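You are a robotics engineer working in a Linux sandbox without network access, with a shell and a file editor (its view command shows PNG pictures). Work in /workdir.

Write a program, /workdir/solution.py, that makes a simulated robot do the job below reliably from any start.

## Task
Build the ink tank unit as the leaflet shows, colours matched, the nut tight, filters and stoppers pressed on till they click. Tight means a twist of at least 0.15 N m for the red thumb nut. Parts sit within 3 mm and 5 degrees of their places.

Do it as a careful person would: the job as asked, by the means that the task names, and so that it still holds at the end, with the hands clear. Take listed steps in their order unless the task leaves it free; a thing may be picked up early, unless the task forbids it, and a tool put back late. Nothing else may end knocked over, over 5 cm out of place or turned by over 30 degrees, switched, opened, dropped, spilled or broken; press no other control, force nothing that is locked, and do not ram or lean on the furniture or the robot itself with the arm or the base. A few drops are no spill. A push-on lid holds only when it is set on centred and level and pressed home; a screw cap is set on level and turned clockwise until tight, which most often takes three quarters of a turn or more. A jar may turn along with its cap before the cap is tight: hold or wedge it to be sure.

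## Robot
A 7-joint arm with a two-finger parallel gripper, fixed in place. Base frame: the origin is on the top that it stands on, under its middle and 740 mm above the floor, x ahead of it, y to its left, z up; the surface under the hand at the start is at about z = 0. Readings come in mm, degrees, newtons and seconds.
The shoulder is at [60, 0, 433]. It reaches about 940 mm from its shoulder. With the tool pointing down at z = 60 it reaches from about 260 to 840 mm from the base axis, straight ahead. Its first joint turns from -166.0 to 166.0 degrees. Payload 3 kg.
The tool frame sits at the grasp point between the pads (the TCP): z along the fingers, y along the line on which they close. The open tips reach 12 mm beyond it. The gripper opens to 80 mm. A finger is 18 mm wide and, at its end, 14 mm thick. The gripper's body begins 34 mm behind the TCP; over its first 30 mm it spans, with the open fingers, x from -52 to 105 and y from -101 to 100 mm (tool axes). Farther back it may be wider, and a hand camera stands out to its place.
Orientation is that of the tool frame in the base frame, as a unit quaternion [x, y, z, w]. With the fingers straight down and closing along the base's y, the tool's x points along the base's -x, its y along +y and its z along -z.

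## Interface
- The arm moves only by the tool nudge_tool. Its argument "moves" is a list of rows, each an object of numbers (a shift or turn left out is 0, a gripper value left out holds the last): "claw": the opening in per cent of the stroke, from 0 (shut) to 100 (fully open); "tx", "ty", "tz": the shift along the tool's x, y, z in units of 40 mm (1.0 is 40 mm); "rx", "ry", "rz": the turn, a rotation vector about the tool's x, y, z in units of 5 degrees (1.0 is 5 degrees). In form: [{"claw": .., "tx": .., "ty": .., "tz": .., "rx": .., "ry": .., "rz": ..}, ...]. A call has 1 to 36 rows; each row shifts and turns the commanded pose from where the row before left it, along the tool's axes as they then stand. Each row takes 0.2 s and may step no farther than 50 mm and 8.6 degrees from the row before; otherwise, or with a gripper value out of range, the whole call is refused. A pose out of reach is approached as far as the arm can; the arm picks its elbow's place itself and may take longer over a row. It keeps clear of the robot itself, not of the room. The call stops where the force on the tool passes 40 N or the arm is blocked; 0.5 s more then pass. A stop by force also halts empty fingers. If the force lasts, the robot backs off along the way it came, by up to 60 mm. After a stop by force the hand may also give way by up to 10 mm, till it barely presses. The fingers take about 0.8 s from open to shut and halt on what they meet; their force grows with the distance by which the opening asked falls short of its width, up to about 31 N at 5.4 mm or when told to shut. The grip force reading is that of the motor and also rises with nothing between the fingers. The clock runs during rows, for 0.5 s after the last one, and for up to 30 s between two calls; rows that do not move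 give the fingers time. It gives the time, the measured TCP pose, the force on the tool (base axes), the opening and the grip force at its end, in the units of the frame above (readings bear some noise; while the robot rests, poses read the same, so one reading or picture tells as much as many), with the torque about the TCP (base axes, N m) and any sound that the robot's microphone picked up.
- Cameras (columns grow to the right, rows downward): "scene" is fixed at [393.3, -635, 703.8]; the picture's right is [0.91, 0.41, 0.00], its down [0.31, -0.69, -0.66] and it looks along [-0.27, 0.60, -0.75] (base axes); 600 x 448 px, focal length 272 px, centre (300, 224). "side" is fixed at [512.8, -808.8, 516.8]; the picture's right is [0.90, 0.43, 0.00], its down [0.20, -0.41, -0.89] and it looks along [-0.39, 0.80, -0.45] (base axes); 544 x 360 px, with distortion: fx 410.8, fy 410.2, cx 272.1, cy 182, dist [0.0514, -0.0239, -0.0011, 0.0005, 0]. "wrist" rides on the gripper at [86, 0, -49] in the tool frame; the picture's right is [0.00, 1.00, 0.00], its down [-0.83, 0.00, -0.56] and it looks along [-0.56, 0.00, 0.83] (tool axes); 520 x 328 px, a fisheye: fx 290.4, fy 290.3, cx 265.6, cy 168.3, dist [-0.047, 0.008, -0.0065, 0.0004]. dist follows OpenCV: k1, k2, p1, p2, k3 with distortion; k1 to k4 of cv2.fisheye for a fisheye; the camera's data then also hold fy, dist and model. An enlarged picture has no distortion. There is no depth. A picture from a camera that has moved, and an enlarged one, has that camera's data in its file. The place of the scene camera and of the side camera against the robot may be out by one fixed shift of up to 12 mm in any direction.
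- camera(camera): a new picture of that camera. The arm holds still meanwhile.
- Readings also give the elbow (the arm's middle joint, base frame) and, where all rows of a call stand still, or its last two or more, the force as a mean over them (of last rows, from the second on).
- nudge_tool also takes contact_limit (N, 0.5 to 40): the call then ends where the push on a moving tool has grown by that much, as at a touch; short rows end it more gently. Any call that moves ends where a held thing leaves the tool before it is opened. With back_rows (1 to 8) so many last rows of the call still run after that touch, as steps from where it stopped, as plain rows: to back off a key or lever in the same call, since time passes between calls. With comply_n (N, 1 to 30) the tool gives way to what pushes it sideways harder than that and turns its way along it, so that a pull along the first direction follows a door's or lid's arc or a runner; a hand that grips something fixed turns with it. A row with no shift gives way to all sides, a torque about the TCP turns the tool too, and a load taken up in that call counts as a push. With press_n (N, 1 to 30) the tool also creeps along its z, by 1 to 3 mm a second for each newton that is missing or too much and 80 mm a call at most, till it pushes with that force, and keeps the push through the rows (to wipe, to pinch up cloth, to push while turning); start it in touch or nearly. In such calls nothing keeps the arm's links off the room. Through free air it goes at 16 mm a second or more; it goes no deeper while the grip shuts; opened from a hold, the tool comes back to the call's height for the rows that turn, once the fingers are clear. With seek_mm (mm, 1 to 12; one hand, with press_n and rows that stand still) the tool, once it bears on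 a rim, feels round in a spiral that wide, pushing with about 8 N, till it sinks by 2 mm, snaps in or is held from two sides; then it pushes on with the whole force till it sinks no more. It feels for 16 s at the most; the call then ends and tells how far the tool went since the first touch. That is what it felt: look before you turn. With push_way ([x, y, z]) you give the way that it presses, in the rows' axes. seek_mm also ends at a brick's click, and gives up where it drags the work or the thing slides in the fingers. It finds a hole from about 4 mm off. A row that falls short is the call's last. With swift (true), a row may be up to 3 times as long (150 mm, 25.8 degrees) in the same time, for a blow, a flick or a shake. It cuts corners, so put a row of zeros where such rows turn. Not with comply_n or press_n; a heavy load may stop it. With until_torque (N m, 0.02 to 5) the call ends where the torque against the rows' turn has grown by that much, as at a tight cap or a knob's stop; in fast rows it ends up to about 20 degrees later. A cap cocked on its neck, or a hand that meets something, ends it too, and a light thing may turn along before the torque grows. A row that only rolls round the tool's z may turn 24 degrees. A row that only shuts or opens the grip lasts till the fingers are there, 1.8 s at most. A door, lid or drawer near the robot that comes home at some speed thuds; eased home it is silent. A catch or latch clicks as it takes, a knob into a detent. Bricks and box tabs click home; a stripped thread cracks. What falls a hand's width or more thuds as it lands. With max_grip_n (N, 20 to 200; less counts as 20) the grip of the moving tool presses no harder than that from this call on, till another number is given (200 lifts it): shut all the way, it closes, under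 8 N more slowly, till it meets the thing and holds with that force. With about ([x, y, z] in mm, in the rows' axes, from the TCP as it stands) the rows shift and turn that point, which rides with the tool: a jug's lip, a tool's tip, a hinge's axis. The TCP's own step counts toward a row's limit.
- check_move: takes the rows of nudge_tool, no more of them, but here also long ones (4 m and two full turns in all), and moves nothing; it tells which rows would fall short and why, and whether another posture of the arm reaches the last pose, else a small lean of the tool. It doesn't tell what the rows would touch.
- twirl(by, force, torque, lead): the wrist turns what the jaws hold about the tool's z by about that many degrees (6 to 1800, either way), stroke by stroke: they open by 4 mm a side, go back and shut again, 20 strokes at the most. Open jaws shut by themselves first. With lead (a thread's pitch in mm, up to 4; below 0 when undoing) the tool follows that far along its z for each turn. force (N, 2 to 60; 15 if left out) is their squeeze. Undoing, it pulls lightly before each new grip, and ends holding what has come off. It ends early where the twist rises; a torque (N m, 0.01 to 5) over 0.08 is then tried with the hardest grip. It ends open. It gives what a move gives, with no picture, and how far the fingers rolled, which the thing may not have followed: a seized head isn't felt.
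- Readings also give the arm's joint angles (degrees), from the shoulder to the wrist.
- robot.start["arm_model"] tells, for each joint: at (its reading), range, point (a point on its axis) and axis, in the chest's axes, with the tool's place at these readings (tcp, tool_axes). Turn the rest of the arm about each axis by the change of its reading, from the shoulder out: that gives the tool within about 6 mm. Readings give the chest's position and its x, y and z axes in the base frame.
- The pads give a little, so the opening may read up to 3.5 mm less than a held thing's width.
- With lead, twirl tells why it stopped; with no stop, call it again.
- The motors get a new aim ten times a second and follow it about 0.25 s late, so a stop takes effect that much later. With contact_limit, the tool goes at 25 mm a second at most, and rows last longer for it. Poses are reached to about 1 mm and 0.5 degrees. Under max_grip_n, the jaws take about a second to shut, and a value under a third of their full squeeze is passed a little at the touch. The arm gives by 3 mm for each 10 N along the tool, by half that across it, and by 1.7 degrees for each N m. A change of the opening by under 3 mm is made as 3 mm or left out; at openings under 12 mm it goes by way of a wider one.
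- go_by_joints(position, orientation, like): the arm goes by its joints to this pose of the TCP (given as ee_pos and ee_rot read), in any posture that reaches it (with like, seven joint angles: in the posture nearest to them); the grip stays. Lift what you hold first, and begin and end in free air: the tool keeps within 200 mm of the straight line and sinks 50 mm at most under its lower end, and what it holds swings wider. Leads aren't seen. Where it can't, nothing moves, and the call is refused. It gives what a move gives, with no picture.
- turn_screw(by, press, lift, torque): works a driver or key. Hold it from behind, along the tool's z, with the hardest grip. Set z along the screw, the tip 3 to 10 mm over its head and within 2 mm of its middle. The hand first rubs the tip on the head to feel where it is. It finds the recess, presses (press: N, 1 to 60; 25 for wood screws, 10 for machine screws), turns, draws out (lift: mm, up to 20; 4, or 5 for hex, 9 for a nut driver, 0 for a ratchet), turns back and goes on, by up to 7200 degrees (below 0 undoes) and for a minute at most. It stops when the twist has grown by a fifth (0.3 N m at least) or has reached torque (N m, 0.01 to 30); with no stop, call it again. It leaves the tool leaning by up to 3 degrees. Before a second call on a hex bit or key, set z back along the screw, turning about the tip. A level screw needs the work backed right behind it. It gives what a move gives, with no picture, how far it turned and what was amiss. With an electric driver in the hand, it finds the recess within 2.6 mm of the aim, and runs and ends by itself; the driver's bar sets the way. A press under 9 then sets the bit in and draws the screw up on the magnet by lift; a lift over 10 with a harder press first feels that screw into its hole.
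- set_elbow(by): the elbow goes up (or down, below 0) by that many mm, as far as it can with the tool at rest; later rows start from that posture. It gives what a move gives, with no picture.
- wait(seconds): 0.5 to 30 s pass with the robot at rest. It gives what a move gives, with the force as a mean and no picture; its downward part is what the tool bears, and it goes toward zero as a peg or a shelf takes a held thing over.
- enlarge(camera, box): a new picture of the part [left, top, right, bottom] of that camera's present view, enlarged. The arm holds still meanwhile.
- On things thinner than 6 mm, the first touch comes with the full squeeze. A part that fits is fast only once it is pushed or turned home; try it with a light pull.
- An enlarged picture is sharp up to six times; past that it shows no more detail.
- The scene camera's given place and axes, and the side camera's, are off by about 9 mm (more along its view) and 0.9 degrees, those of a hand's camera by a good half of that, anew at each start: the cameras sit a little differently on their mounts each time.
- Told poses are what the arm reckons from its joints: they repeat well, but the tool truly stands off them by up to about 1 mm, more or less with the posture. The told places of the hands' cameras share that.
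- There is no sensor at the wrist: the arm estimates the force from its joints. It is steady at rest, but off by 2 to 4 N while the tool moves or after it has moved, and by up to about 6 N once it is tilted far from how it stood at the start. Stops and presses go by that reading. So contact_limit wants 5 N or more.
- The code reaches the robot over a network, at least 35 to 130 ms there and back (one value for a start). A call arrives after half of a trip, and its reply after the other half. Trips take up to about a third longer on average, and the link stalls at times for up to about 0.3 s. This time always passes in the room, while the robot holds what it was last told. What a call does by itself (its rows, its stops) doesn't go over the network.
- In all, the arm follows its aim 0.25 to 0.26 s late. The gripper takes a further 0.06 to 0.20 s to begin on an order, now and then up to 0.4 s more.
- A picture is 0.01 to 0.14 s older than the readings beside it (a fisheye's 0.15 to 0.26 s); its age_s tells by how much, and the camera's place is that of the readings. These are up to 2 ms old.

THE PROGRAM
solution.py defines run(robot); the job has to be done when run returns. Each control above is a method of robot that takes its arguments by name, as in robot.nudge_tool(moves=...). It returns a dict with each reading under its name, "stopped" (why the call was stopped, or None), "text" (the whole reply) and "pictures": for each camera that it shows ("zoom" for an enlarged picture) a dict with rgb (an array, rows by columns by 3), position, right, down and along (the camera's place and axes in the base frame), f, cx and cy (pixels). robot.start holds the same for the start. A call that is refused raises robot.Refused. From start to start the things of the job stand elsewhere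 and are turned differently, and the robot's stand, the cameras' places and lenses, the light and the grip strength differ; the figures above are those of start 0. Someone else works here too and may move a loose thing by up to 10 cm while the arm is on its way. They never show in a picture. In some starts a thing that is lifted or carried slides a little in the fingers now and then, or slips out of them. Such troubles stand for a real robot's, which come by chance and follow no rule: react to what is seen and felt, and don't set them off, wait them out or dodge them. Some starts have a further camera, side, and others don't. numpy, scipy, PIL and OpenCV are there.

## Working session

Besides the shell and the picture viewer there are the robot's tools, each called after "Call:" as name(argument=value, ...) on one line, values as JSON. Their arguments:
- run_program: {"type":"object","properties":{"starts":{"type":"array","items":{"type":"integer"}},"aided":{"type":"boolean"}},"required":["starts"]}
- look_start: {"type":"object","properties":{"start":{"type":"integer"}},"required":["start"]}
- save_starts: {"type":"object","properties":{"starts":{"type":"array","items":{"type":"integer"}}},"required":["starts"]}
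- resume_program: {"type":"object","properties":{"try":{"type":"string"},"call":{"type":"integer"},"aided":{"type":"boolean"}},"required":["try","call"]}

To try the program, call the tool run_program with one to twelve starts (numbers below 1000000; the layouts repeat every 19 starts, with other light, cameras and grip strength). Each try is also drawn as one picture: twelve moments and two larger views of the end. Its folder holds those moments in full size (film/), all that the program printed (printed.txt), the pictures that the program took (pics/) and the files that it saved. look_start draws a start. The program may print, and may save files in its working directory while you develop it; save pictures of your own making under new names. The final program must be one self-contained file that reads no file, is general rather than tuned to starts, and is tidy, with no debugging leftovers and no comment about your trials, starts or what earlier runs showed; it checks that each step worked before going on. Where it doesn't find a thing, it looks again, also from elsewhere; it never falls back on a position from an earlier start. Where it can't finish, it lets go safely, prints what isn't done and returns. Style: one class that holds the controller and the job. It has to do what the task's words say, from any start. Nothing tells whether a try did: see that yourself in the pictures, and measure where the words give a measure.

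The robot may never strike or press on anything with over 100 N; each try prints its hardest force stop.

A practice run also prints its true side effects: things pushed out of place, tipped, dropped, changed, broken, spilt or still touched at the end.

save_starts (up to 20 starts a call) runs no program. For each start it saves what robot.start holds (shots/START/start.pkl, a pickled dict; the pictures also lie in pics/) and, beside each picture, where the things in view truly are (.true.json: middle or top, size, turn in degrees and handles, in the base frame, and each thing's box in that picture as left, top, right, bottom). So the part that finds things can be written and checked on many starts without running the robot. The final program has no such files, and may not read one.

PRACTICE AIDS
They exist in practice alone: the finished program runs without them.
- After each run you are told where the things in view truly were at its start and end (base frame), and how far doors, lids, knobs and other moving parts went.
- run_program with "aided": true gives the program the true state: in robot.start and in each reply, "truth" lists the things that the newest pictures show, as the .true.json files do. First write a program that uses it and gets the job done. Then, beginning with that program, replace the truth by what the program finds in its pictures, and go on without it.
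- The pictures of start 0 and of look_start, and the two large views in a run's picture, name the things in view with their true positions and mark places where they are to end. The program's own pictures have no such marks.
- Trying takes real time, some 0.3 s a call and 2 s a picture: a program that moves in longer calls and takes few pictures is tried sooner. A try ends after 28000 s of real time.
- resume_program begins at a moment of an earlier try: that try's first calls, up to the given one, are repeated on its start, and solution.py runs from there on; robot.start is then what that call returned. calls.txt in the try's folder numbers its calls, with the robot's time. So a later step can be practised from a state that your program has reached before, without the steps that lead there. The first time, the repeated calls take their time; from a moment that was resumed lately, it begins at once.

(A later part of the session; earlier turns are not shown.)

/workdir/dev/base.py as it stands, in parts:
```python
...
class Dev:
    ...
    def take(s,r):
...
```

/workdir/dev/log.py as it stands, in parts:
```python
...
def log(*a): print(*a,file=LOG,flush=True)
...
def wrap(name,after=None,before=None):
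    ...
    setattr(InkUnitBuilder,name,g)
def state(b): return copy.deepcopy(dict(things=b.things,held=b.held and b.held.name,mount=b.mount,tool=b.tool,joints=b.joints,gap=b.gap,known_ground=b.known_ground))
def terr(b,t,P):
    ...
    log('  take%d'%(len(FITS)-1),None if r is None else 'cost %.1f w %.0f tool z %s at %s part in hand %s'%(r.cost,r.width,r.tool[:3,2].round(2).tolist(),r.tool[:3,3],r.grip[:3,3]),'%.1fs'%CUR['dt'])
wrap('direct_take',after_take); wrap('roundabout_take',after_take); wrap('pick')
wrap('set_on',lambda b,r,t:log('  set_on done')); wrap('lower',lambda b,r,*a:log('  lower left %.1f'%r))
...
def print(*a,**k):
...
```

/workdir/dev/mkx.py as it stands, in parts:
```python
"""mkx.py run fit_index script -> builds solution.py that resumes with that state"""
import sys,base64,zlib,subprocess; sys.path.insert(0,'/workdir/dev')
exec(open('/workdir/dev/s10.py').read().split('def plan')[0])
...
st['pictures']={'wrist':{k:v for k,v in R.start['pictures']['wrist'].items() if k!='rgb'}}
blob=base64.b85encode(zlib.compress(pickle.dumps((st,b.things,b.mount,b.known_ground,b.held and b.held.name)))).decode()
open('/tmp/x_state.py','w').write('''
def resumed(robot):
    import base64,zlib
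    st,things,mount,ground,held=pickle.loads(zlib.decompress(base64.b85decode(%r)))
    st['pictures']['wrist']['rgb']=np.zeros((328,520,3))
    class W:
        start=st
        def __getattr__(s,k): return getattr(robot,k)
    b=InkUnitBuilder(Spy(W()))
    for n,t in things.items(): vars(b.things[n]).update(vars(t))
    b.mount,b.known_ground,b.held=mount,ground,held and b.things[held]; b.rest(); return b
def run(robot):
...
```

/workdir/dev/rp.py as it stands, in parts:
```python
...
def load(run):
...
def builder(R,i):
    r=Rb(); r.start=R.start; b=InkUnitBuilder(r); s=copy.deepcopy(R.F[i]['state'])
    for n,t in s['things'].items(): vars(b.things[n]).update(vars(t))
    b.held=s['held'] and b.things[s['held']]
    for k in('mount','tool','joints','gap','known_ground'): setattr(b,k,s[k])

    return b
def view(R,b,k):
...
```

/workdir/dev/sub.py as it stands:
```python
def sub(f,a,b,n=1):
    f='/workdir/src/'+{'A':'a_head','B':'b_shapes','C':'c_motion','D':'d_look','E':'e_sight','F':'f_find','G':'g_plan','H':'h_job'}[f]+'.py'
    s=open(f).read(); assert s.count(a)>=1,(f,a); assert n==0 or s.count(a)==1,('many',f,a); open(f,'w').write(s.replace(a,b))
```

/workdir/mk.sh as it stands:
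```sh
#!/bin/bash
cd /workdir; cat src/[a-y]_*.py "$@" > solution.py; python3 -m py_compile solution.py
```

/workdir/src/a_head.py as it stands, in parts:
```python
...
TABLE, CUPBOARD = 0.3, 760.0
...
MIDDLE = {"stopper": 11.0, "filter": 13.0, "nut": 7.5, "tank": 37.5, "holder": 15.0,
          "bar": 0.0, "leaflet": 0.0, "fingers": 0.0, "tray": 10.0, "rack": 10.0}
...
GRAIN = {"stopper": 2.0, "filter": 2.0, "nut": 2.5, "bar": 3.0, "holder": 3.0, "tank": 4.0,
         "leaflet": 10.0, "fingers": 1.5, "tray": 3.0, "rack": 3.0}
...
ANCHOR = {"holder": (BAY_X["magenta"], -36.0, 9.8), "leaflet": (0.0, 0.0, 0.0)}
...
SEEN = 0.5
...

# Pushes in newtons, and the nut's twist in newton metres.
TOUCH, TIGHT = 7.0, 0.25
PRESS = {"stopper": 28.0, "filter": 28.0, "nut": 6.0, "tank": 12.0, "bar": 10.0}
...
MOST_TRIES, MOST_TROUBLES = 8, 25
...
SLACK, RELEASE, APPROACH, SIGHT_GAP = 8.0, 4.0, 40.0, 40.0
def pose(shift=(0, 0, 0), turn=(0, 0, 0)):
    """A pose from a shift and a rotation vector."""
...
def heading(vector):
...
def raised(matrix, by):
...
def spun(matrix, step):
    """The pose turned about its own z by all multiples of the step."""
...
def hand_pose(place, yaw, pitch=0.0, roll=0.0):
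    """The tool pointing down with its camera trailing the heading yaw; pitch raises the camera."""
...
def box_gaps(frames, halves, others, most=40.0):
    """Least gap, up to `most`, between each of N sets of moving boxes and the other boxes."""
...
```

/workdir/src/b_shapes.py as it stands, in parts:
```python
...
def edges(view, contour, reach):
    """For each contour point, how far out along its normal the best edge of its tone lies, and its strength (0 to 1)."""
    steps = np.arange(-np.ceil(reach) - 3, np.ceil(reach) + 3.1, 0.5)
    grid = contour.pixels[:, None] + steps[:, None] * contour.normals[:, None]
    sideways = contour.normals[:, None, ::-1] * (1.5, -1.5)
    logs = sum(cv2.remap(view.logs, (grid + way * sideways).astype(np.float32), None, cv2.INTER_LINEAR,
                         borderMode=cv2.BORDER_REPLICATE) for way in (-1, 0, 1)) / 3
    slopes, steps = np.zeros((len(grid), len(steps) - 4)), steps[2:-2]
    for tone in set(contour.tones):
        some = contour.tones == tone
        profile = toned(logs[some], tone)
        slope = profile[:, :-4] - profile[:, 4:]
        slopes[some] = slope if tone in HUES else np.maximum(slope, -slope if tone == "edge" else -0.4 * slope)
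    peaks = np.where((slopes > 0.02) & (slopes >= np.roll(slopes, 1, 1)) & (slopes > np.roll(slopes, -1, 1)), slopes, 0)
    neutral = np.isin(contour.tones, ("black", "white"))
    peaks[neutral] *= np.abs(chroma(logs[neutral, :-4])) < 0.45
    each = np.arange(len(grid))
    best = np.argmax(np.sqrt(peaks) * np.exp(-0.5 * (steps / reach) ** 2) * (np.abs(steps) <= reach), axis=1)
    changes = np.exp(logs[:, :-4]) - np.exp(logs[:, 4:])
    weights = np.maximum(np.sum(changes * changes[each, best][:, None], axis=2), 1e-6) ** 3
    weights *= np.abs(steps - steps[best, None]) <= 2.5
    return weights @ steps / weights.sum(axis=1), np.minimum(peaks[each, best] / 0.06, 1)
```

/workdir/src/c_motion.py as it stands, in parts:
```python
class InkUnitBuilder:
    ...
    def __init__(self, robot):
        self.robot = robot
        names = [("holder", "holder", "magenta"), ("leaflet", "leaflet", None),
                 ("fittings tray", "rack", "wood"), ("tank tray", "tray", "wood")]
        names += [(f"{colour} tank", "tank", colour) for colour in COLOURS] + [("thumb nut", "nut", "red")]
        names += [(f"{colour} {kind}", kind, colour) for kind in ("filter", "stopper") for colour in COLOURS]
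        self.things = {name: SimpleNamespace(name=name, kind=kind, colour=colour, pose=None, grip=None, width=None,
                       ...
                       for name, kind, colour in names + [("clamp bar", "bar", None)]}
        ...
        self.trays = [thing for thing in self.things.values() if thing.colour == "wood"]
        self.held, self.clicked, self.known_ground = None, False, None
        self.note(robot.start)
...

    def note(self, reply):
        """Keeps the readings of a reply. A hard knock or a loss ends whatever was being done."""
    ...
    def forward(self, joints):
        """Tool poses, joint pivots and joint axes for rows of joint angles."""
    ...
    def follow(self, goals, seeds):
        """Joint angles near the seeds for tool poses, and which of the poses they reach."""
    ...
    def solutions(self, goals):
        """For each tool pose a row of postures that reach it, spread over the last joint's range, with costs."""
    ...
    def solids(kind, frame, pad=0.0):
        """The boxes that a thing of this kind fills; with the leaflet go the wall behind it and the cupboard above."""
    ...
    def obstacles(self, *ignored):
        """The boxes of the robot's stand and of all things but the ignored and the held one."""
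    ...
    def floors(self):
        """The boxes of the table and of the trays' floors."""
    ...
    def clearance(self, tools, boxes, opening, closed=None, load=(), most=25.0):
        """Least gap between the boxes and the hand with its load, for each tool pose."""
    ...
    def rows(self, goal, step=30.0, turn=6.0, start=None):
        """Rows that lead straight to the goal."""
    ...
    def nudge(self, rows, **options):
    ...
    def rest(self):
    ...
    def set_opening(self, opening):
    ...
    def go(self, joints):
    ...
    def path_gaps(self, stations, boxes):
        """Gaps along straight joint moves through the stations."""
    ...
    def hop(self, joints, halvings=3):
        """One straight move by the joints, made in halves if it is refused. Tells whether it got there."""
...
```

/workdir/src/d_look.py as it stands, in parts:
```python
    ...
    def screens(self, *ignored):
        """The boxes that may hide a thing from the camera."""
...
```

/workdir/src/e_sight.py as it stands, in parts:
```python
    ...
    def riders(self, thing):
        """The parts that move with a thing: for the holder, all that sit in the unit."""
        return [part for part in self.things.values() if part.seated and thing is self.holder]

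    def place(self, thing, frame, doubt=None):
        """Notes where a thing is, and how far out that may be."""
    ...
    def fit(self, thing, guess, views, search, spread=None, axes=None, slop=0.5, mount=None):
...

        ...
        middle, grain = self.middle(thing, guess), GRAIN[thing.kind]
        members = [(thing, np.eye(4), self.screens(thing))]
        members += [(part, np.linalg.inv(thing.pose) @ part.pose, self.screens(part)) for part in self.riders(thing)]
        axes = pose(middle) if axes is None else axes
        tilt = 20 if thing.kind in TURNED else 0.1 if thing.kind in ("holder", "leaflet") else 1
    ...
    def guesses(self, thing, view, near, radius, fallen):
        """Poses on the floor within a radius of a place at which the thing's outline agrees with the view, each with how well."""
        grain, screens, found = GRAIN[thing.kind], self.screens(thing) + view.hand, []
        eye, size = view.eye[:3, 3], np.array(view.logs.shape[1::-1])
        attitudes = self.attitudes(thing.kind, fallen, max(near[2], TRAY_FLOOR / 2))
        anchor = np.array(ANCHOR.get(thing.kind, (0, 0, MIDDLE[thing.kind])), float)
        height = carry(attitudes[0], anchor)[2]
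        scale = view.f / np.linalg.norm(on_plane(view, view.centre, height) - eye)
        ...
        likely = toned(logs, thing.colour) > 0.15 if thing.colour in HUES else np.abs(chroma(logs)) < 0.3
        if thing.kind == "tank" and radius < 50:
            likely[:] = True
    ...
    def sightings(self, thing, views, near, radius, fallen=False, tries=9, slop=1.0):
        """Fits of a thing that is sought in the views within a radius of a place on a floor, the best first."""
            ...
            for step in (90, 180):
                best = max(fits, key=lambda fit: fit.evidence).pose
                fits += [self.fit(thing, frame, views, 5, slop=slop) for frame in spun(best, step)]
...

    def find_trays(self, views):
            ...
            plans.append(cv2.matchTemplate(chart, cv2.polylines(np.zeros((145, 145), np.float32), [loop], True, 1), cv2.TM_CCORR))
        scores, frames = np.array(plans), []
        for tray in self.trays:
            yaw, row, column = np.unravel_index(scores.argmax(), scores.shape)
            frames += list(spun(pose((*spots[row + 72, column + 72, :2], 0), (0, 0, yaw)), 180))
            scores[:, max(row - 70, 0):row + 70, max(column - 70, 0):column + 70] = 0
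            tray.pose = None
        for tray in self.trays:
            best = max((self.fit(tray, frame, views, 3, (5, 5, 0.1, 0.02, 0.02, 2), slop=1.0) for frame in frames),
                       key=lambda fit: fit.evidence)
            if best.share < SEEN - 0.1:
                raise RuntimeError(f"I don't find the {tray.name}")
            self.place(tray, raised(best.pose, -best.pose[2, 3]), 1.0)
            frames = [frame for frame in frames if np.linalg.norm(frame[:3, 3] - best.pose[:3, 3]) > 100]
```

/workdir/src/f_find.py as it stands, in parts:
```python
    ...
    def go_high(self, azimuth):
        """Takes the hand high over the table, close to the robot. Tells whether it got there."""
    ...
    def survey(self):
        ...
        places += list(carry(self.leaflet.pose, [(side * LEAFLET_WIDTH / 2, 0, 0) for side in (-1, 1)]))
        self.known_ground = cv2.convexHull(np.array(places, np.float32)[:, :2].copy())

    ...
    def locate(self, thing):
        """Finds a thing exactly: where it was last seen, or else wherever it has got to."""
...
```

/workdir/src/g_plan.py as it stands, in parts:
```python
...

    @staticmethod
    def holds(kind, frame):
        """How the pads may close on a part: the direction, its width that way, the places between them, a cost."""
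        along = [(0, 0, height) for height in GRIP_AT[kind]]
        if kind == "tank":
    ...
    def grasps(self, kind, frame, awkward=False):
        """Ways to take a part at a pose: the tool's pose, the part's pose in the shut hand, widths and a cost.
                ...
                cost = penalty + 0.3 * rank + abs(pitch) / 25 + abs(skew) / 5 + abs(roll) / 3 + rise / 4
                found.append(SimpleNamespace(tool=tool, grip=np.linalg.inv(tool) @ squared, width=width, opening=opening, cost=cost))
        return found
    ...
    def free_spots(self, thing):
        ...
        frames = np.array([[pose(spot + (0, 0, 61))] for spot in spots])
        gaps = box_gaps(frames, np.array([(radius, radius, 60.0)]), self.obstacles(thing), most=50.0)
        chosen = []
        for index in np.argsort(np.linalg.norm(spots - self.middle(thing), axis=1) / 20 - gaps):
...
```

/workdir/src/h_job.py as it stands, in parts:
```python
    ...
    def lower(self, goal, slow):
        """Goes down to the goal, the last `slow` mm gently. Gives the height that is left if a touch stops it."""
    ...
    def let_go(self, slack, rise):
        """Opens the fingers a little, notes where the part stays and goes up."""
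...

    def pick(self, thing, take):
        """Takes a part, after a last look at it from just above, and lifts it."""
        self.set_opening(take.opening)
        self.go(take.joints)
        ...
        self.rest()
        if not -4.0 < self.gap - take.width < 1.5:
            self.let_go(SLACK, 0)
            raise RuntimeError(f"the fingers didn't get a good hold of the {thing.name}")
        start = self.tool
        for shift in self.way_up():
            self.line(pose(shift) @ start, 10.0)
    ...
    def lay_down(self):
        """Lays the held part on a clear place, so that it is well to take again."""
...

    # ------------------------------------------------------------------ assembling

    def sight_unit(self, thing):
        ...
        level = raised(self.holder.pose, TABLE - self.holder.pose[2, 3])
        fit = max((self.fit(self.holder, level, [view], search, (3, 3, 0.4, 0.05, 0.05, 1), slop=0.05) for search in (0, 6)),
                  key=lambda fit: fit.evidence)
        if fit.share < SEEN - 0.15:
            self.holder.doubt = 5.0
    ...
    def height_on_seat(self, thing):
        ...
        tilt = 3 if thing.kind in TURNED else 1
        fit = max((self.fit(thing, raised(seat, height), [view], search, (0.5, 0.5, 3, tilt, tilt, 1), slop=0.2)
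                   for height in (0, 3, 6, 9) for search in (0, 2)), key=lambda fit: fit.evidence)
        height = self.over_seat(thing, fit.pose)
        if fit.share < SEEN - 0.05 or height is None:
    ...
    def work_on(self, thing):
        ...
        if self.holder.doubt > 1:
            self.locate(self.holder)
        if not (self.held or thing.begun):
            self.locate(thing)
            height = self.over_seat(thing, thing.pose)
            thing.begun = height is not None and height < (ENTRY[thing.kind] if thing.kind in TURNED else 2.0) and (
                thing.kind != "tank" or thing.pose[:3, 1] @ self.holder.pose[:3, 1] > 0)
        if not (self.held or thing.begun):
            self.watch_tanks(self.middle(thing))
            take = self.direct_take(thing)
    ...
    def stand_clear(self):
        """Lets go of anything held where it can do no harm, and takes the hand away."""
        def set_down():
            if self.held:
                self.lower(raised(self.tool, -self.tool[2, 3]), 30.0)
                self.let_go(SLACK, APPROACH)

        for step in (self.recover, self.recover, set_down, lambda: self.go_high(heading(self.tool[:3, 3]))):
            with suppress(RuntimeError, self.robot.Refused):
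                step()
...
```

```bash
cd /workdir && cp -r src /tmp/src_028 && cat > /tmp/e2.py <<'EOF'
import sys; sys.path.insert(0,'/workdir/dev')
from sub import sub
# trays: joint assignment
sub('E','''        scores, frames = np.array(plans), []
        for tray in self.trays:
            yaw, row, column = np.unravel_index(scores.argmax(), scores.shape)
            frames += list(spun(pose((*spots[row + 72, column + 72, :2], 0), (0, 0, yaw)), 180))
            scores[:, max(row - 70, 0):row + 70, max(column - 70, 0):column + 70] = 0
            tray.pose = None
        for tray in self.trays:
            best = max((self.fit(tray, frame, views, 3, (5, 5, 0.1, 0.02, 0.02, 2), slop=1.0) for frame in frames),
                       key=lambda fit: fit.evidence)
            if best.share < SEEN - 0.1:
                raise RuntimeError(f"I don't find the {tray.name}")
            self.place(tray, raised(best.pose, -best.pose[2, 3]), 1.0)
            frames = [frame for frame in frames if np.linalg.norm(frame[:3, 3] - best.pose[:3, 3]) > 100]
''','''        scores, places = np.array(plans), []
        for tray in self.trays:
            yaw, row, column = np.unravel_index(scores.argmax(), scores.shape)
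            places.append(spun(pose((*spots[row + 72, column + 72, :2], 0), (0, 0, yaw)), 180))
            scores[:, max(row - 70, 0):row + 70, max(column - 70, 0):column + 70] = 0
            tray.pose = None
        pairs = [[best_of(self.fit(tray, frame, views, 3, (5, 5, 0.1, 0.02, 0.02, 2), slop=1.0) for frame in frames)
                  for tray, frames in zip(self.trays, order)] for order in (places, places[::-1])]
        for tray, fit in zip(self.trays, max(pairs, key=lambda pair: pair[0].evidence + pair[1].evidence)):
            if fit.share < SEEN - 0.1:
                raise RuntimeError(f"I don't find the {tray.name}")
            self.place(tray, raised(fit.pose, -fit.pose[2, 3]), 1.0)
''')
sub('B','''    return weights @ steps / weights.sum(axis=1), np.minimum(peaks[each, best] / 0.06, 1)
''','''    return weights @ steps / weights.sum(axis=1), np.minimum(peaks[each, best] / 0.06, 1)


def best_of(fits):
    return max(fits, key=lambda fit: fit.evidence)

''')
sub('E','best = max(fits, key=lambda fit: fit.evidence).pose','best = best_of(fits).pose')
sub('H','best = max(fits, key=lambda fit: fit.evidence)','best = best_of(fits)')
sub('H','''        fit = max((self.fit(self.holder, level, [view], search, (3, 3, 0.4, 0.05, 0.05, 1), slop=0.05) for search in (0, 6)),
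                  key=lambda fit: fit.evidence)
''','''        fit = best_of(self.fit(self.holder, level, [view], search, (3, 3, 0.4, 0.05, 0.05, 1), slop=0.05) for search in (0, 6))
''')
sub('H','''        fit = max((self.fit(thing, raised(seat, height), [view], search, (0.5, 0.5, 3, tilt, tilt, 1), slop=0.2)
                   for height in (0, 3, 6, 9) for search in (0, 2)), key=lambda fit: fit.evidence)
''','''        fit = best_of(self.fit(thing, raised(seat, height), [view], search, (0.5, 0.5, 3, tilt, tilt, 1), slop=0.2)
                      for height in (0, 3, 6, 9) for search in (0, 2))
''')
# riders
sub('E','''        return [part for part in self.things.values() if part.seated and thing is self.holder]''',
'''        return [part for part in self.things.values() if thing is self.holder and part.begun and part is not self.held]''')
sub('E','''        members = [(thing, np.eye(4), self.screens(thing))]
        members += [(part, np.linalg.inv(thing.pose) @ part.pose, self.screens(part)) for part in self.riders(thing)]
''','''        group = [(thing, np.eye(4))] + [(part, np.linalg.inv(thing.pose) @ part.pose) for part in self.riders(thing)]
        around = self.screens(thing, *self.riders(thing))
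        members = [(part, offset, around + [block for other, place in group if other is not part
                                            for block in self.solids(other.kind, guess @ place, other.doubt)])
                   for part, offset in group if part is thing or part.seated]
''')
sub('E','''        grain, screens, found = GRAIN[thing.kind], self.screens(thing) + view.hand, []
''','''        grain, screens, found = GRAIN[thing.kind], self.screens(thing, *self.riders(thing)) + view.hand, []
''')
sub('E','''        anchor = np.array(ANCHOR.get(thing.kind, (0, 0, MIDDLE[thing.kind])), float)
''','''        anchor, shifted = np.array((0, 0, MIDDLE[thing.kind])), thing is self.holder and thing.pose is not None
        if shifted:
            attitudes, radius = [turn for turn in attitudes if turn[:3, 0] @ thing.pose[:3, 0] > 0.7], min(radius, 130)
        elif thing.kind in ANCHOR:
            anchor = np.array(ANCHOR[thing.kind])
''')
sub('E','''        if thing.kind == "tank" and radius < 50:''','''        if shifted or thing.kind == "tank" and radius < 50:''')
# holds
sub('G','''    @staticmethod
    def holds(kind, frame):
        """How the pads may close on a part: the direction, its width that way, the places between them, a cost."""
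        along''','''    def holds(self, kind, frame):
        """How the pads may close on a thing: the direction, its width that way, the places between them, a cost."""
        if kind == "holder":
            return [(turn[:3, 1], width, [(0, 0, height) for height in heights], 0) for turn in spun(frame, 45)[:4]
                    for width, heights in (NUT_HANDLE if self.things["thumb nut"].begun else POST_HANDLES)]
        along''')
sub('A','''
# Pushes in newtons''','''
# Where the whole unit is taken to slide it: widths, each with its heights.
POST_HANDLES, NUT_HANDLE = ((10.0, (70,)), (6.0, (97, 105, 109))), ((26.0, (106, 109)),)

# Pushes in newtons''')
sub('G','''width=width, opening=opening, cost=cost))''','''width=width, skew=abs(skew),
                                             opening=opening, cost=cost))''')
sub('G','''        gaps = box_gaps(frames, np.array([(radius, radius, 60.0)]), self.obstacles(thing), most=50.0)
''','''        boxes = self.obstacles(thing) + self.solids("holder", self.home)
        gaps = box_gaps(frames, np.array([(radius, radius, 60.0)]), boxes, most=50.0)
''')
sub('C','''        self.held, self.clicked, self.known_ground = None, False, None''','''        self.held, self.clicked, self.known_ground, self.home = None, False, None, None''')
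sub('F','''        self.known_ground = cv2.convexHull(np.array(places, np.float32)[:, :2].copy())''','''        self.known_ground, self.home = cv2.convexHull(np.array(places, np.float32)[:, :2].copy()), self.holder.pose''')
sub('H','''    def pick(self, thing, take):
        """Takes a part, after a last look at it from just above, and lifts it."""
''','''    def close_on(self, thing, take):
        """Shuts the fingers on a thing, after a last look at it from just above."""
''')
sub('H','''        if not -4.0 < self.gap - take.width < 1.5:
            self.let_go(SLACK, 0)
            raise RuntimeError(f"the fingers didn't get a good hold of the {thing.name}")
        start = self.tool
''','''        if not -4.0 < self.gap - take.width < 1.5 + take.skew * (thing.kind == "tank") / 3:
            self.let_go(SLACK, 0)
            raise RuntimeError(f"the fingers didn't get a good hold of the {thing.name}")

    def pick(self, thing, take):
        self.close_on(thing, take)
        start = self.tool
''')
sub('H','''    # ------------------------------------------------------------------ assembling
''','''    def slide_back(self):
        """Slides the unit back to its place after someone has moved it, as the hand needs the room round it."""
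        holder, change = self.holder, self.home @ np.linalg.inv(self.holder.pose)
        holder.tries += 1
        boxes, takes = self.obstacles(holder, *self.riders(holder)), self.takes(holder, self.grasps("holder", holder.pose))
        frame, half = self.solids("holder", self.home)[0]
        takes = [take for take in takes if self.follow([change @ take.tool], take.joints)[1][0]
                 and self.clearance(change @ take.tool, boxes, take.opening)[0] > 5]
        if takes and box_gaps(frame[None, None], half[None], boxes)[0] > 0:
            try:
                self.close_on(holder, takes[0])
                self.nudge(self.rows(change @ self.tool, 5.0), contact_limit=2 * TOUCH)
            finally:
                if self.held:
                    self.let_go(SLACK, APPROACH)
            self.locate(holder)

    # ------------------------------------------------------------------ assembling
''')
sub('H','''            self.locate(self.holder)
        if not (self.held or thing.begun):
            self.locate(thing)
''','''            self.locate(self.holder)
        while np.linalg.norm(self.holder.pose[:2, 3] - self.home[:2, 3]) > 20 and self.holder.tries < MOST_TRIES / 2:
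            if self.held:
                self.lay_down()
            self.slide_back()
        if not (self.held or thing.begun):
            self.locate(thing)
''')
sub('H','''        def set_down():
            if self.held:
                self.lower(raised(self.tool, -self.tool[2, 3]), 30.0)
                self.let_go(SLACK, APPROACH)

        for step in (self.recover, self.recover, set_down, lambda: self.go_high(heading(self.tool[:3, 3]))):
''','''        def set_down():
            if self.held:
                self.lower(raised(self.tool, -self.tool[2, 3]), 30.0)
                self.let_go(SLACK, APPROACH)

        for step in (self.recover, lambda: self.held and self.lay_down(), set_down, lambda: self.go_high(heading(self.tool[:3, 3]))):
''')
EOF
python3 /tmp/e2.py && cat >> dev/rp.py <<'EOF'
EOF
python3 - <<'EOF'
import re
s=open('/workdir/dev/rp.py').read()
s=s.replace("    for k in('mount','tool','joints','gap','known_ground'): setattr(b,k,s[k])\n","    for k in('mount','tool','joints','gap','known_ground'): setattr(b,k,s[k])\n    b.home=s.get('home'); b.home=R.F[min(i,8)]['state']['things']['holder'].pose if b.home is None else b.home\n")
open('/workdir/dev/rp.py','w').write(s)
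s=open('/workdir/dev/log.py').read()
s=s.replace("known_ground=b.known_ground))","known_ground=b.known_ground,home=b.home))").replace("wrap('pick')","wrap('close_on'); wrap('slide_back',None,lambda b:log('  SLIDE'))")
open('/workdir/dev/log.py','w').write(s)
s=open('/workdir/dev/mkx.py').read()
s=s.replace("b.held and b.held.name)","b.held and b.held.name,b.home)").replace("ground,held=pickle","ground,held,home=pickle").replace("b.rest(); return b","b.home=home; b.rest(); return b")
open('/workdir/dev/mkx.py','w').write(s)
EOF
cat > /tmp/d4.py <<'EOF'
import sys,time; sys.path.insert(0,'/workdir/dev')
from rp import *
for run,ids in (('028_start2',(62,63,64)),('028_start0',(52,53,54))):
  R=load(run)
  for i in ids:
    f=R.F[i]; b=builder(R,i); t0=time.time()
    F=b.sightings(b.holder,[view(R,b,k) for k in f['views']],*f['args'],**f['kw'])
    print(run,i,['%.2f/%.1f'%(x.share,x.evidence) for x in F[:4]],F and (F[0].pose[:3,3],heading(F[0].pose[:3,0])),'%.1fs'%(time.time()-t0))
    if F and F[0].share>.5:
        b.place(b.holder,raised(F[0].pose,TABLE-F[0].pose[2,3]),0.5); held=b.held; b.held=None; held.pose=None
        tk=b.takes(b.holder,b.grasps('holder',b.holder.pose))
        for k in tk[:4]: print('     ',k.width,'%.1f'%k.cost,k.tool[:3,3],k.tool[:3,2].round(2).tolist(),k.joints.round())
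EOF
python3 /tmp/d4.py
```

```text
028_start2 62 ['0.16/-6.9', '0.13/-8.0', '0.12/-8.1', '0.10/-9.1'] (array([224.6,  92.9,  -0.1]), np.float64(-92.88039758809641)) 3.5s
028_start2 63 ['0.80/8.2', '0.55/2.6', '0.38/-0.4', '0.28/-2.5'] (array([166.5,  41.6,   0.3]), np.float64(-92.89386144781248)) 4.6s
      10.0 8.2 [167.9  41.5  73.3] [-0.44, 0.02, -0.9] [  23.   34.  -24.  158. -139.  -22.  -39.]
      6.0 9.3 [167.8  41.5 100.3] [-0.44, 0.02, -0.9] [  24.   28.  -23.  158. -149.  -25.  -27.]
      10.0 9.8 [169.   41.5  72.3] [-0.79, 0.04, -0.62] [ 12.  20.  -1. 167.  16.  45.  -3.]
      6.0 10.0 [167.8  41.5 108.3] [-0.44, 0.02, -0.9] [  27.   27.  -26.  159. -149.  -26.  -27.]
028_start2 64 ['0.79/7.9', '0.54/2.4', '0.34/-1.2', '0.34/-1.3'] (array([166.4,  41.5,   0.4]), np.float64(-92.91373777043442)) 4.7s
      10.0 8.2 [167.7  41.5  73.3] [-0.44, 0.02, -0.9] [  23.   34.  -24.  158. -139.  -22.  -39.]
      6.0 9.3 [167.7  41.5 100.3] [-0.44, 0.02, -0.9] [  24.   28.  -23.  158. -149.  -25.  -27.]
      6.0 10.0 [167.7  41.5 108.3] [-0.44, 0.02, -0.9] [  27.   27.  -26.  159. -149.  -26.  -27.]
      10.0 10.6 [168.9  41.4  72.3] [-0.79, 0.04, -0.62] [ 12.  20.  -1. 167.  16.  45.  -3.]
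028_start0 52 ['0.68/8.3', '0.44/1.1', '0.15/-7.4', '0.16/-7.6'] (array([215.1,  55.6,  -0.3]), np.float64(-97.12158924292342)) 3.5s
      10.0 4.7 [217.   57.   72.5] [-0.59, -0.46, -0.67] [ 19.  20.   6. 161. -15.  47.   3.]
      10.0 4.7 [217.7  55.2  72.3] [-0.78, 0.1, -0.62] [ 16.  22.  -6. 159.  20.  52.  -3.]
      10.0 4.8 [217.5  55.2  72.5] [-0.74, 0.09, -0.67] [ 16.  20.  -5. 162.  21.  47.  -3.]
      6.0 4.8 [217.1  57.1  99.3] [-0.62, -0.48, -0.62] [ 35.  16.  -7. 161.  -7.  55.  -3.]
028_start0 53 ['0.90/12.0', '0.47/1.6', '0.45/1.2', '0.38/-0.5'] (array([215.2,  55.3,   0.6]), np.float64(-97.14125077127757)) 4.7s
      10.0 4.7 [217.2  56.8  72.5] [-0.59, -0.46, -0.67] [ 19.  20.   6. 161. -15.  47.   3.]
      10.0 4.7 [217.9  55.   72.3] [-0.78, 0.1, -0.62] [ 16.  22.  -6. 159.  20.  52.  -3.]
      10.0 4.8 [217.7  55.   72.5] [-0.74, 0.09, -0.67] [ 16.  20.  -5. 162.  21.  47.  -3.]
      6.0 4.8 [217.3  57.   99.3] [-0.62, -0.48, -0.62] [ 35.  16.  -7. 160.  -7.  55.  -3.]
028_start0 54 ['0.84/13.4', '0.50/2.9', '0.45/1.4', '0.31/-2.6'] (array([214.9,  55.5,  -0.2]), np.float64(-97.13089695901783)) 3.5s
      10.0 4.7 [216.9  56.9  72.5] [-0.59, -0.46, -0.67] [ 19.  20.   6. 161. -15.  47.   3.]
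      10.0 4.7 [217.5  55.1  72.3] [-0.78, 0.1, -0.62] [ 16.  22.  -6. 159.  20.  52.  -3.]
      10.0 4.8 [217.4  55.1  72.5] [-0.74, 0.09, -0.67] [ 16.  20.  -5. 162.  21.  47.  -3.]
      6.0 4.8 [217.   56.9  99.3] [-0.62, -0.48, -0.62] [ 35.  16.  -7. 161.  -7.  55.  -3.]
```

```bash
cd /workdir && cat > /tmp/e3.py <<'EOF'
import sys; sys.path.insert(0,'/workdir/dev')
from sub import sub
sub('C','doubt=5.0, tries=0, begun=False','doubt=5.0, tries=0, failed=[], begun=False')
sub('G','''                grasp.joints, grasp.cost = above, grasp.cost + cost
''','''                repeats = sum(np.abs(grasp.tool[:3, :3] - tool[:3, :3]).max() < 0.2 for tool in thing.failed)
                grasp.joints, grasp.cost = above, grasp.cost + cost + 5 * repeats
''')
sub('H','''        self.set_opening(take.opening)
        self.go(take.joints)
''','''        thing.failed.append(take.tool)
        self.set_opening(take.opening)
        self.go(take.joints)
''')
sub('H','''            raise RuntimeError(f"the fingers didn't get a good hold of the {thing.name}")
''','''            raise RuntimeError(f"the fingers didn't get a good hold of the {thing.name}")
        thing.failed.clear()
''')
EOF
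python3 /tmp/e3.py && python3 dev/mkx.py 028_start2 62 && sed -n 120,128p runs/028_start2/calls.txt | cut -c1-150
```

```text
120 210.3 s wait
121 210.4 s enlarge
122 211.9 s wait
123 211.9 s enlarge
124 213.2 s wait
125 215.2 s go_by_joints
126 217.0 s go_by_joints
127 218.4 s go_by_joints
128 219.6 s go_by_joints
```

Call:
resume_program(try="028_start2", call=124, aided=true)

```text
start 2: the program ran to its end; ended at 1252 s after 699 calls; force stops 0; side effects: none; picture: runs/029_start2/film.png
truly, at the start (base frame, mm): ink tank holder middle [266.0, 50.0, 53.0], turned -90.0 degrees; cyan ink tank middle [269.0, 240.0, 48.0], turned -90.0 degrees; magenta ink tank middle [405.0, 140.0, 42.0], turned 98.0 degrees; yellow ink tank middle [195.0, 240.0, 48.0], turned -90.0 degrees; black ink tank middle [416.0, 239.0, 48.0], turned -43.0 degrees; clamp bar middle [286.0, 360.0, 19.0], turned 0.0 degrees; cyan stopper middle [214.0, -397.0, 8.0], turned -165.0 degrees; cyan air filter middle [364.0, -244.0, 15.0], turned -136.0 degrees; magenta stopper middle [21.0, -161.0, 8.0], turned 16.0 degrees; magenta air filter middle [285.0, -231.0, 15.0], turned 62.0 degrees; yellow stopper middle [229.0, -326.0, 14.0], turned -11.0 degrees; yellow air filter middle [361.0, 17.0, 9.0], turned 10.0 degrees; black stopper middle [174.0, -173.0, 14.0], turned -16.0 degrees; black air filter middle [419.0, -232.0, 15.0], turned 64.0 degrees; red thumb nut middle [363.0, -299.0, 14.0], turned 19.0 degrees; ink fittings tray middle [303.0, -235.0, 8.0], turned -89.0 degrees
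truly, at the end (base frame, mm): ink tank holder middle [169.0, 42.0, 53.0], turned -93.0 degrees; cyan ink tank middle [382.0, 270.0, 48.0], turned -140.0 degrees; magenta ink tank middle [411.0, 108.0, 42.0], turned -120.0 degrees; yellow ink tank middle [260.0, 279.0, 48.0], turned -120.0 degrees; black ink tank middle [360.0, -168.0, 48.0], turned -120.0 degrees; clamp bar middle [286.0, 360.0, 19.0], turned 0.0 degrees; cyan stopper middle [214.0, -397.0, 8.0], turned -165.0 degrees; cyan air filter middle [363.0, -243.0, 14.0], turned 134.0 degrees; magenta stopper middle [21.0, -161.0, 8.0], turned 16.0 degrees; magenta air filter middle [284.0, -231.0, 15.0], turned 152.0 degrees; yellow stopper middle [230.0, -325.0, 14.0], turned 68.0 degrees; yellow air filter middle [361.0, 17.0, 9.0], turned 10.0 degrees; black stopper middle [174.0, -172.0, 14.0], turned 61.0 degrees; black air filter middle [418.0, -231.0, 14.0], turned 154.0 degrees; red thumb nut middle [363.0, -299.0, 14.0], turned 19.0 degrees; ink fittings tray middle [303.0, -235.0, 8.0], turned -89.0 degrees
Trouble with the cyan tank: the fingers didn't get a good hold of the holder.
Trouble with the magenta tank: I find no clear way for the arm.
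Trouble with the magenta tank: the fingers didn't get a good hold of the holder.
Trouble with the yellow tank: I find no clear way for the arm.
Trouble with the magenta tank: the magenta tank is no longer where it was.
Not done: cyan tank, magenta tank, yellow tank, black tank, thumb nut, cyan filter, magenta filter, yellow filter, black filter, cyan stopper, magenta stopper, yellow stopper, black stopper, clamp bar.
```

```bash
cd /workdir && grep -v "tray share" runs/029_start2/log.txt | head -70 | cut -c1-200
```

```text
== cyan tank call 1 t 214 cpu 0
   #4 go_by_joints REFUSED it found no way there; nothing moved
  sight0 examine holder ['0.16/-7.2', '0.14/-7.4', '0.14/-7.9'] [222.6  55.2  14.5] axis [-0. -0.  1.] err [53.6 13.2 -1. ] 4.2s
  sight1 search holder ['0.79/7.9', '0.55/2.5', '0.28/-2.5'] [166.7  41.6  15.2] axis [-0.  0.  1.] err [-2.3 -0.4 -0.3] 5.2s
  NO ROUTE [ 12.  -34.2  -2.8 162.3   3.3  80.7   8.7] [ -42.5  -14.4   66.8  166.1 -145.1  -23.5  -69. ]
   #27 go_by_joints REFUSED it found no way there; nothing moved
   #27 go_by_joints REFUSED it found no way there; nothing moved
   #28 go_by_joints REFUSED it found no way there; nothing moved
   #29 go_by_joints REFUSED it found no way there; nothing moved
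  sight2 examine holder ['0.73/10.1', '0.36/-1.3', '0.34/-1.6'] [168.  42.  15.] axis [-0. -0.  1.] err [-1.1  0.  -0.5] 3.4s
  fit3 examine holder share 0.72 ev 9.6 moved [-0.2 -0.1 -0. ] [ 0. -0.  0.] err [-1.2 -0.1 -0.2]
   #36 nudge_tool {'contact_limit': 7.0} [301.2 277.7  79.9] F [1.6 0.  1.6] gap 50.0  stopped in row 16: the force on the tool changed by as much as was asked 
  lower left 3.3
  laid
  SLIDE
  fit6 close_on holder share 0.87 ev 6.9 moved [-0.9 -0.6 -0. ] [0. 0. 0.] err [-2.1 -0.7 -0.2]
   #46 nudge_tool {'contact_limit': 7.0} [168.8  41.  106.7] F [-0.6 -1.   1.3] gap 18.0  out of reach, approached as far as the arm can: row 3 (row 3: the arm would meet the robot's body; short by 5.
  lower left 0.0
   #47 nudge_tool {} [168.9  41.1 106.7] F [-1.4  0.   1.2] gap 5.4   
!! Trouble with the cyan tank: the fingers didn't get a good hold of the holder.
  RECOVER
== magenta tank call 52 t 298 cpu 15
   #58 go_by_joints REFUSED it found no way there; nothing moved
   #59 go_by_joints REFUSED it found no way there; nothing moved
   #60 go_by_joints REFUSED it found no way there; nothing moved
   #61 go_by_joints REFUSED it found no way there; nothing moved
   #64 go_by_joints REFUSED it found no way there; nothing moved
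   #64 go_by_joints REFUSED it found no way there; nothing moved
   #65 go_by_joints REFUSED it found no way there; nothing moved
   #66 go_by_joints REFUSED it found no way there; nothing moved
  sight7 examine holder ['0.73/10.1', '0.37/-0.7', '0.34/-1.8'] [168.   41.6  15.2] axis [-0. -0.  1.] err [-1.1 -0.4 -0.3] 3.4s
  fit8 examine holder share 0.73 ev 10.1 moved [-0.2 -0.  -0. ] [ 0. -0.  0.] err [-1.1 -0.4 -0.2]
  SLIDE
   #73 go_by_joints REFUSED it found no way there; nothing moved
   #74 go_by_joints REFUSED it found no way there; nothing moved
   #75 go_by_joints REFUSED it found no way there; nothing moved
   #76 go_by_joints REFUSED it found no way there; nothing moved
!! Trouble with the magenta tank: I find no clear way for the arm.
  RECOVER
== magenta tank call 77 t 333 cpu 20
  SLIDE
  fit11 close_on holder share 0.88 ev 7.0 moved [-0.9 -0.4 -0. ] [0. 0. 0.] err [-2.  -0.9 -0.2]
   #85 nudge_tool {'contact_limit': 7.0} [170.   40.9 104.1] F [-1.6  0.   1.9] gap 18.4  out of reach, approached as far as the arm can: row 3 (row 3: the arm would meet the robot's body; short by 5.
  lower left 0.0
   #86 nudge_tool {} [170.   41.  104.1] F [-1.2  0.6  1.9] gap 5.4   
!! Trouble with the magenta tank: the fingers didn't get a good hold of the holder.
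  RECOVER
== yellow tank call 91 t 349 cpu 21
   #97 go_by_joints REFUSED it found no way there; nothing moved
   #98 go_by_joints REFUSED it found no way there; nothing moved
   #99 go_by_joints REFUSED it found no way there; nothing moved
   #100 go_by_joints REFUSED it found no way there; nothing moved
   #103 go_by_joints REFUSED it found no way there; nothing moved
   #103 go_by_joints REFUSED it found no way there; nothing moved
   #104 go_by_joints REFUSED it found no way there; nothing moved
   #104 go_by_joints REFUSED it found no way there; nothing moved
  sight12 examine holder ['0.73/10.2', '0.36/-1.2', '0.35/-1.5'] [168.   41.7  15.2] axis [-0. -0.  1.] err [-1.1 -0.4 -0.3] 3.5s
  fit13 examine holder share 0.73 ev 10.1 moved [-0.1 -0.1 -0. ] [ 0. -0. -0.] err [-1.1 -0.4 -0.2]
  SLIDE
   #111 go_by_joints REFUSED it found no way there; nothing moved
   #112 go_by_joints REFUSED it found no way there; nothing moved
   #113 go_by_joints REFUSED it found no way there; nothing moved
   #114 go_by_joints REFUSED it found no way there; nothing moved
!! Trouble with the yellow tank: I find no clear way for the arm.
  RECOVER
== yellow tank call 115 t 384 cpu 25
  sight16 examine yellow tank ['0.83/9.9', '0.83/9.9', '0.83/9.8'] [194.7 238.8  42.6] axis [-0.  0.  1.] err [-0.3 -1.2 -1.4] 1.9s
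  fit17 examine yellow tank share 0.78 ev 8.7 moved [-0.4  0.2 -0. ] [-0.   0.  -0.1] err [-0.7 -1.  -0.2]
  fit20 watch_tanks cyan tank share 0.84 ev 5.1 moved [-0.6  0.1 -0.4] [-0.1 -0.6  0.3] err [-0.7 -1.3 -1.3]
  fit21 watch_tanks magenta tank share 0.80 ev 1.6 moved [0.5 0.1 0. ] [-0.1  0.1  0.8] err [-0.1 -1.3 -1.8]
```

```bash
cd /workdir && grep -h "robot's body" runs/*/log.txt | cut -c1-330 | head -20; ls runs/029_start2; sed -n 44,48p runs/029_start2/calls.txt
```

```text
   #217 go_by_joints {} [314.4 239.5 172. ] F [ 0.9 -0.7 -0.8] gap 50.0  stops so far: 1 | stopped: the arm was blocked (arm near the robot's body) 
   #46 nudge_tool {'contact_limit': 7.0} [168.8  41.  106.7] F [-0.6 -1.   1.3] gap 18.0  out of reach, approached as far as the arm can: row 3 (row 3: the arm would meet the robot's body; short by 5.0 mm and 0.0 degrees) 
   #85 nudge_tool {'contact_limit': 7.0} [170.   40.9 104.1] F [-1.6  0.   1.9] gap 18.4  out of reach, approached as far as the arm can: row 3 (row 3: the arm would meet the robot's body; short by 5.0 mm and 0.0 degrees) 
calls.txt
film
film.png
fits.pkl
log.txt
pics
printed.txt
solution.py
44 68.9 s enlarge
45 70.3 s go_by_joints
46 71.4 s wait
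47 71.4 s enlarge
48 73.0 s go_by_joints
```

```bash
cd /workdir && cat > /tmp/x3.py <<'EOF'
def experiment(b):
    import pickle
    rng=np.random.default_rng(1); out=[]
    if b.held: b.lay_down()
    b.set_opening(20)
    b.go_high(0); H=b.joints.copy(); boxes=b.obstacles()+b.floors()
    def go(j):
        goal=b.forward(j[None])[0][0]
        try: r=b.note(b.robot.go_by_joints(position=goal[:3,3].tolist(),like=j.tolist(),orientation=Rotation.from_matrix(goal[:3,:3]).as_quat().tolist()))
        except b.robot.Refused as e: out.append((j,None,str(e),b.joints.copy())); return False
        out.append((j,b.joints.copy(),r['stopped'],None)); return True
    n=0; t0=time.time()
    while n<130:
        az=rng.uniform(-50,50); r=rng.uniform(160,260); z=rng.uniform(120,200) if n%3 else rng.uniform(200,380)
        T=hand_pose((r*np.cos(np.radians(az)),r*np.sin(np.radians(az)),z),rng.uniform(0,360),rng.uniform(-50,52))
        J,c=b.solutions(T[None]); ok=np.flatnonzero(c[0]<c[0].min()+3)
        if not len(ok) or c[0].min()==np.inf: continue
        j=J[0,rng.choice(ok)]
        st=H.copy(); st[6]=j[6]
        if b.path_gaps([st,j],boxes).min()<3: continue
        n+=1
        if np.abs(b.joints-st).max()>2 and not go(st): continue
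        if not go(j):
            lo,hi=0,1
            for k in range(5):
                m=(lo+hi)/2 if k else 0.7
                if go(st+m*(j-st)): lo=m
                else: hi=m
        if not go(st):
            b.hop(st)
        pickle.dump(out,open('self.pkl','wb'))
EOF
python3 dev/mkx.py 028_start2 41 /tmp/x3.py; grep -n "^== cyan tank" runs/028_start2/log.txt | head -1
```

```text
50:== cyan tank call 98 t 174 cpu 52
```

Call:
resume_program(try="028_start2", call=98, aided=false)

```text
start 2: the program ran to its end; ended at 1555 s after 442 calls; force stops 0; side effects: none; picture: runs/030_start2/film.png
truly, at the start (base frame, mm): ink tank holder middle [266.0, 50.0, 53.0], turned -90.0 degrees; cyan ink tank middle [269.0, 240.0, 48.0], turned -90.0 degrees; magenta ink tank middle [405.0, 140.0, 42.0], turned 98.0 degrees; yellow ink tank middle [195.0, 240.0, 48.0], turned -90.0 degrees; black ink tank middle [416.0, 239.0, 48.0], turned -43.0 degrees; clamp bar middle [286.0, 360.0, 19.0], turned 0.0 degrees; cyan stopper middle [214.0, -397.0, 8.0], turned -165.0 degrees; cyan air filter middle [364.0, -244.0, 15.0], turned -136.0 degrees; magenta stopper middle [21.0, -161.0, 8.0], turned 16.0 degrees; magenta air filter middle [285.0, -231.0, 15.0], turned 62.0 degrees; yellow stopper middle [229.0, -326.0, 14.0], turned -11.0 degrees; yellow air filter middle [361.0, 17.0, 9.0], turned 10.0 degrees; black stopper middle [174.0, -173.0, 14.0], turned -16.0 degrees; black air filter middle [419.0, -232.0, 15.0], turned 64.0 degrees; red thumb nut middle [363.0, -299.0, 14.0], turned 19.0 degrees; ink fittings tray middle [303.0, -235.0, 8.0], turned -89.0 degrees
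truly, at the end (base frame, mm): ink tank holder middle [169.0, 42.0, 53.0], turned -93.0 degrees; cyan ink tank middle [269.0, 240.0, 48.0], turned -90.0 degrees; magenta ink tank middle [405.0, 140.0, 42.0], turned 98.0 degrees; yellow ink tank middle [195.0, 240.0, 48.0], turned -90.0 degrees; black ink tank middle [416.0, 239.0, 48.0], turned -43.0 degrees; clamp bar middle [286.0, 360.0, 19.0], turned 0.0 degrees; cyan stopper middle [214.0, -397.0, 8.0], turned -165.0 degrees; cyan air filter middle [364.0, -244.0, 15.0], turned -136.0 degrees; magenta stopper middle [21.0, -161.0, 8.0], turned 16.0 degrees; magenta air filter middle [285.0, -231.0, 15.0], turned 62.0 degrees; yellow stopper middle [229.0, -326.0, 14.0], turned -11.0 degrees; yellow air filter middle [361.0, 17.0, 9.0], turned 10.0 degrees; black stopper middle [174.0, -173.0, 14.0], turned -16.0 degrees; black air filter middle [419.0, -232.0, 15.0], turned 64.0 degrees; red thumb nut middle [363.0, -299.0, 14.0], turned 19.0 degrees; ink unit leaflet middle [586.0, 50.0, 133.0], turned -90.0 degrees
```

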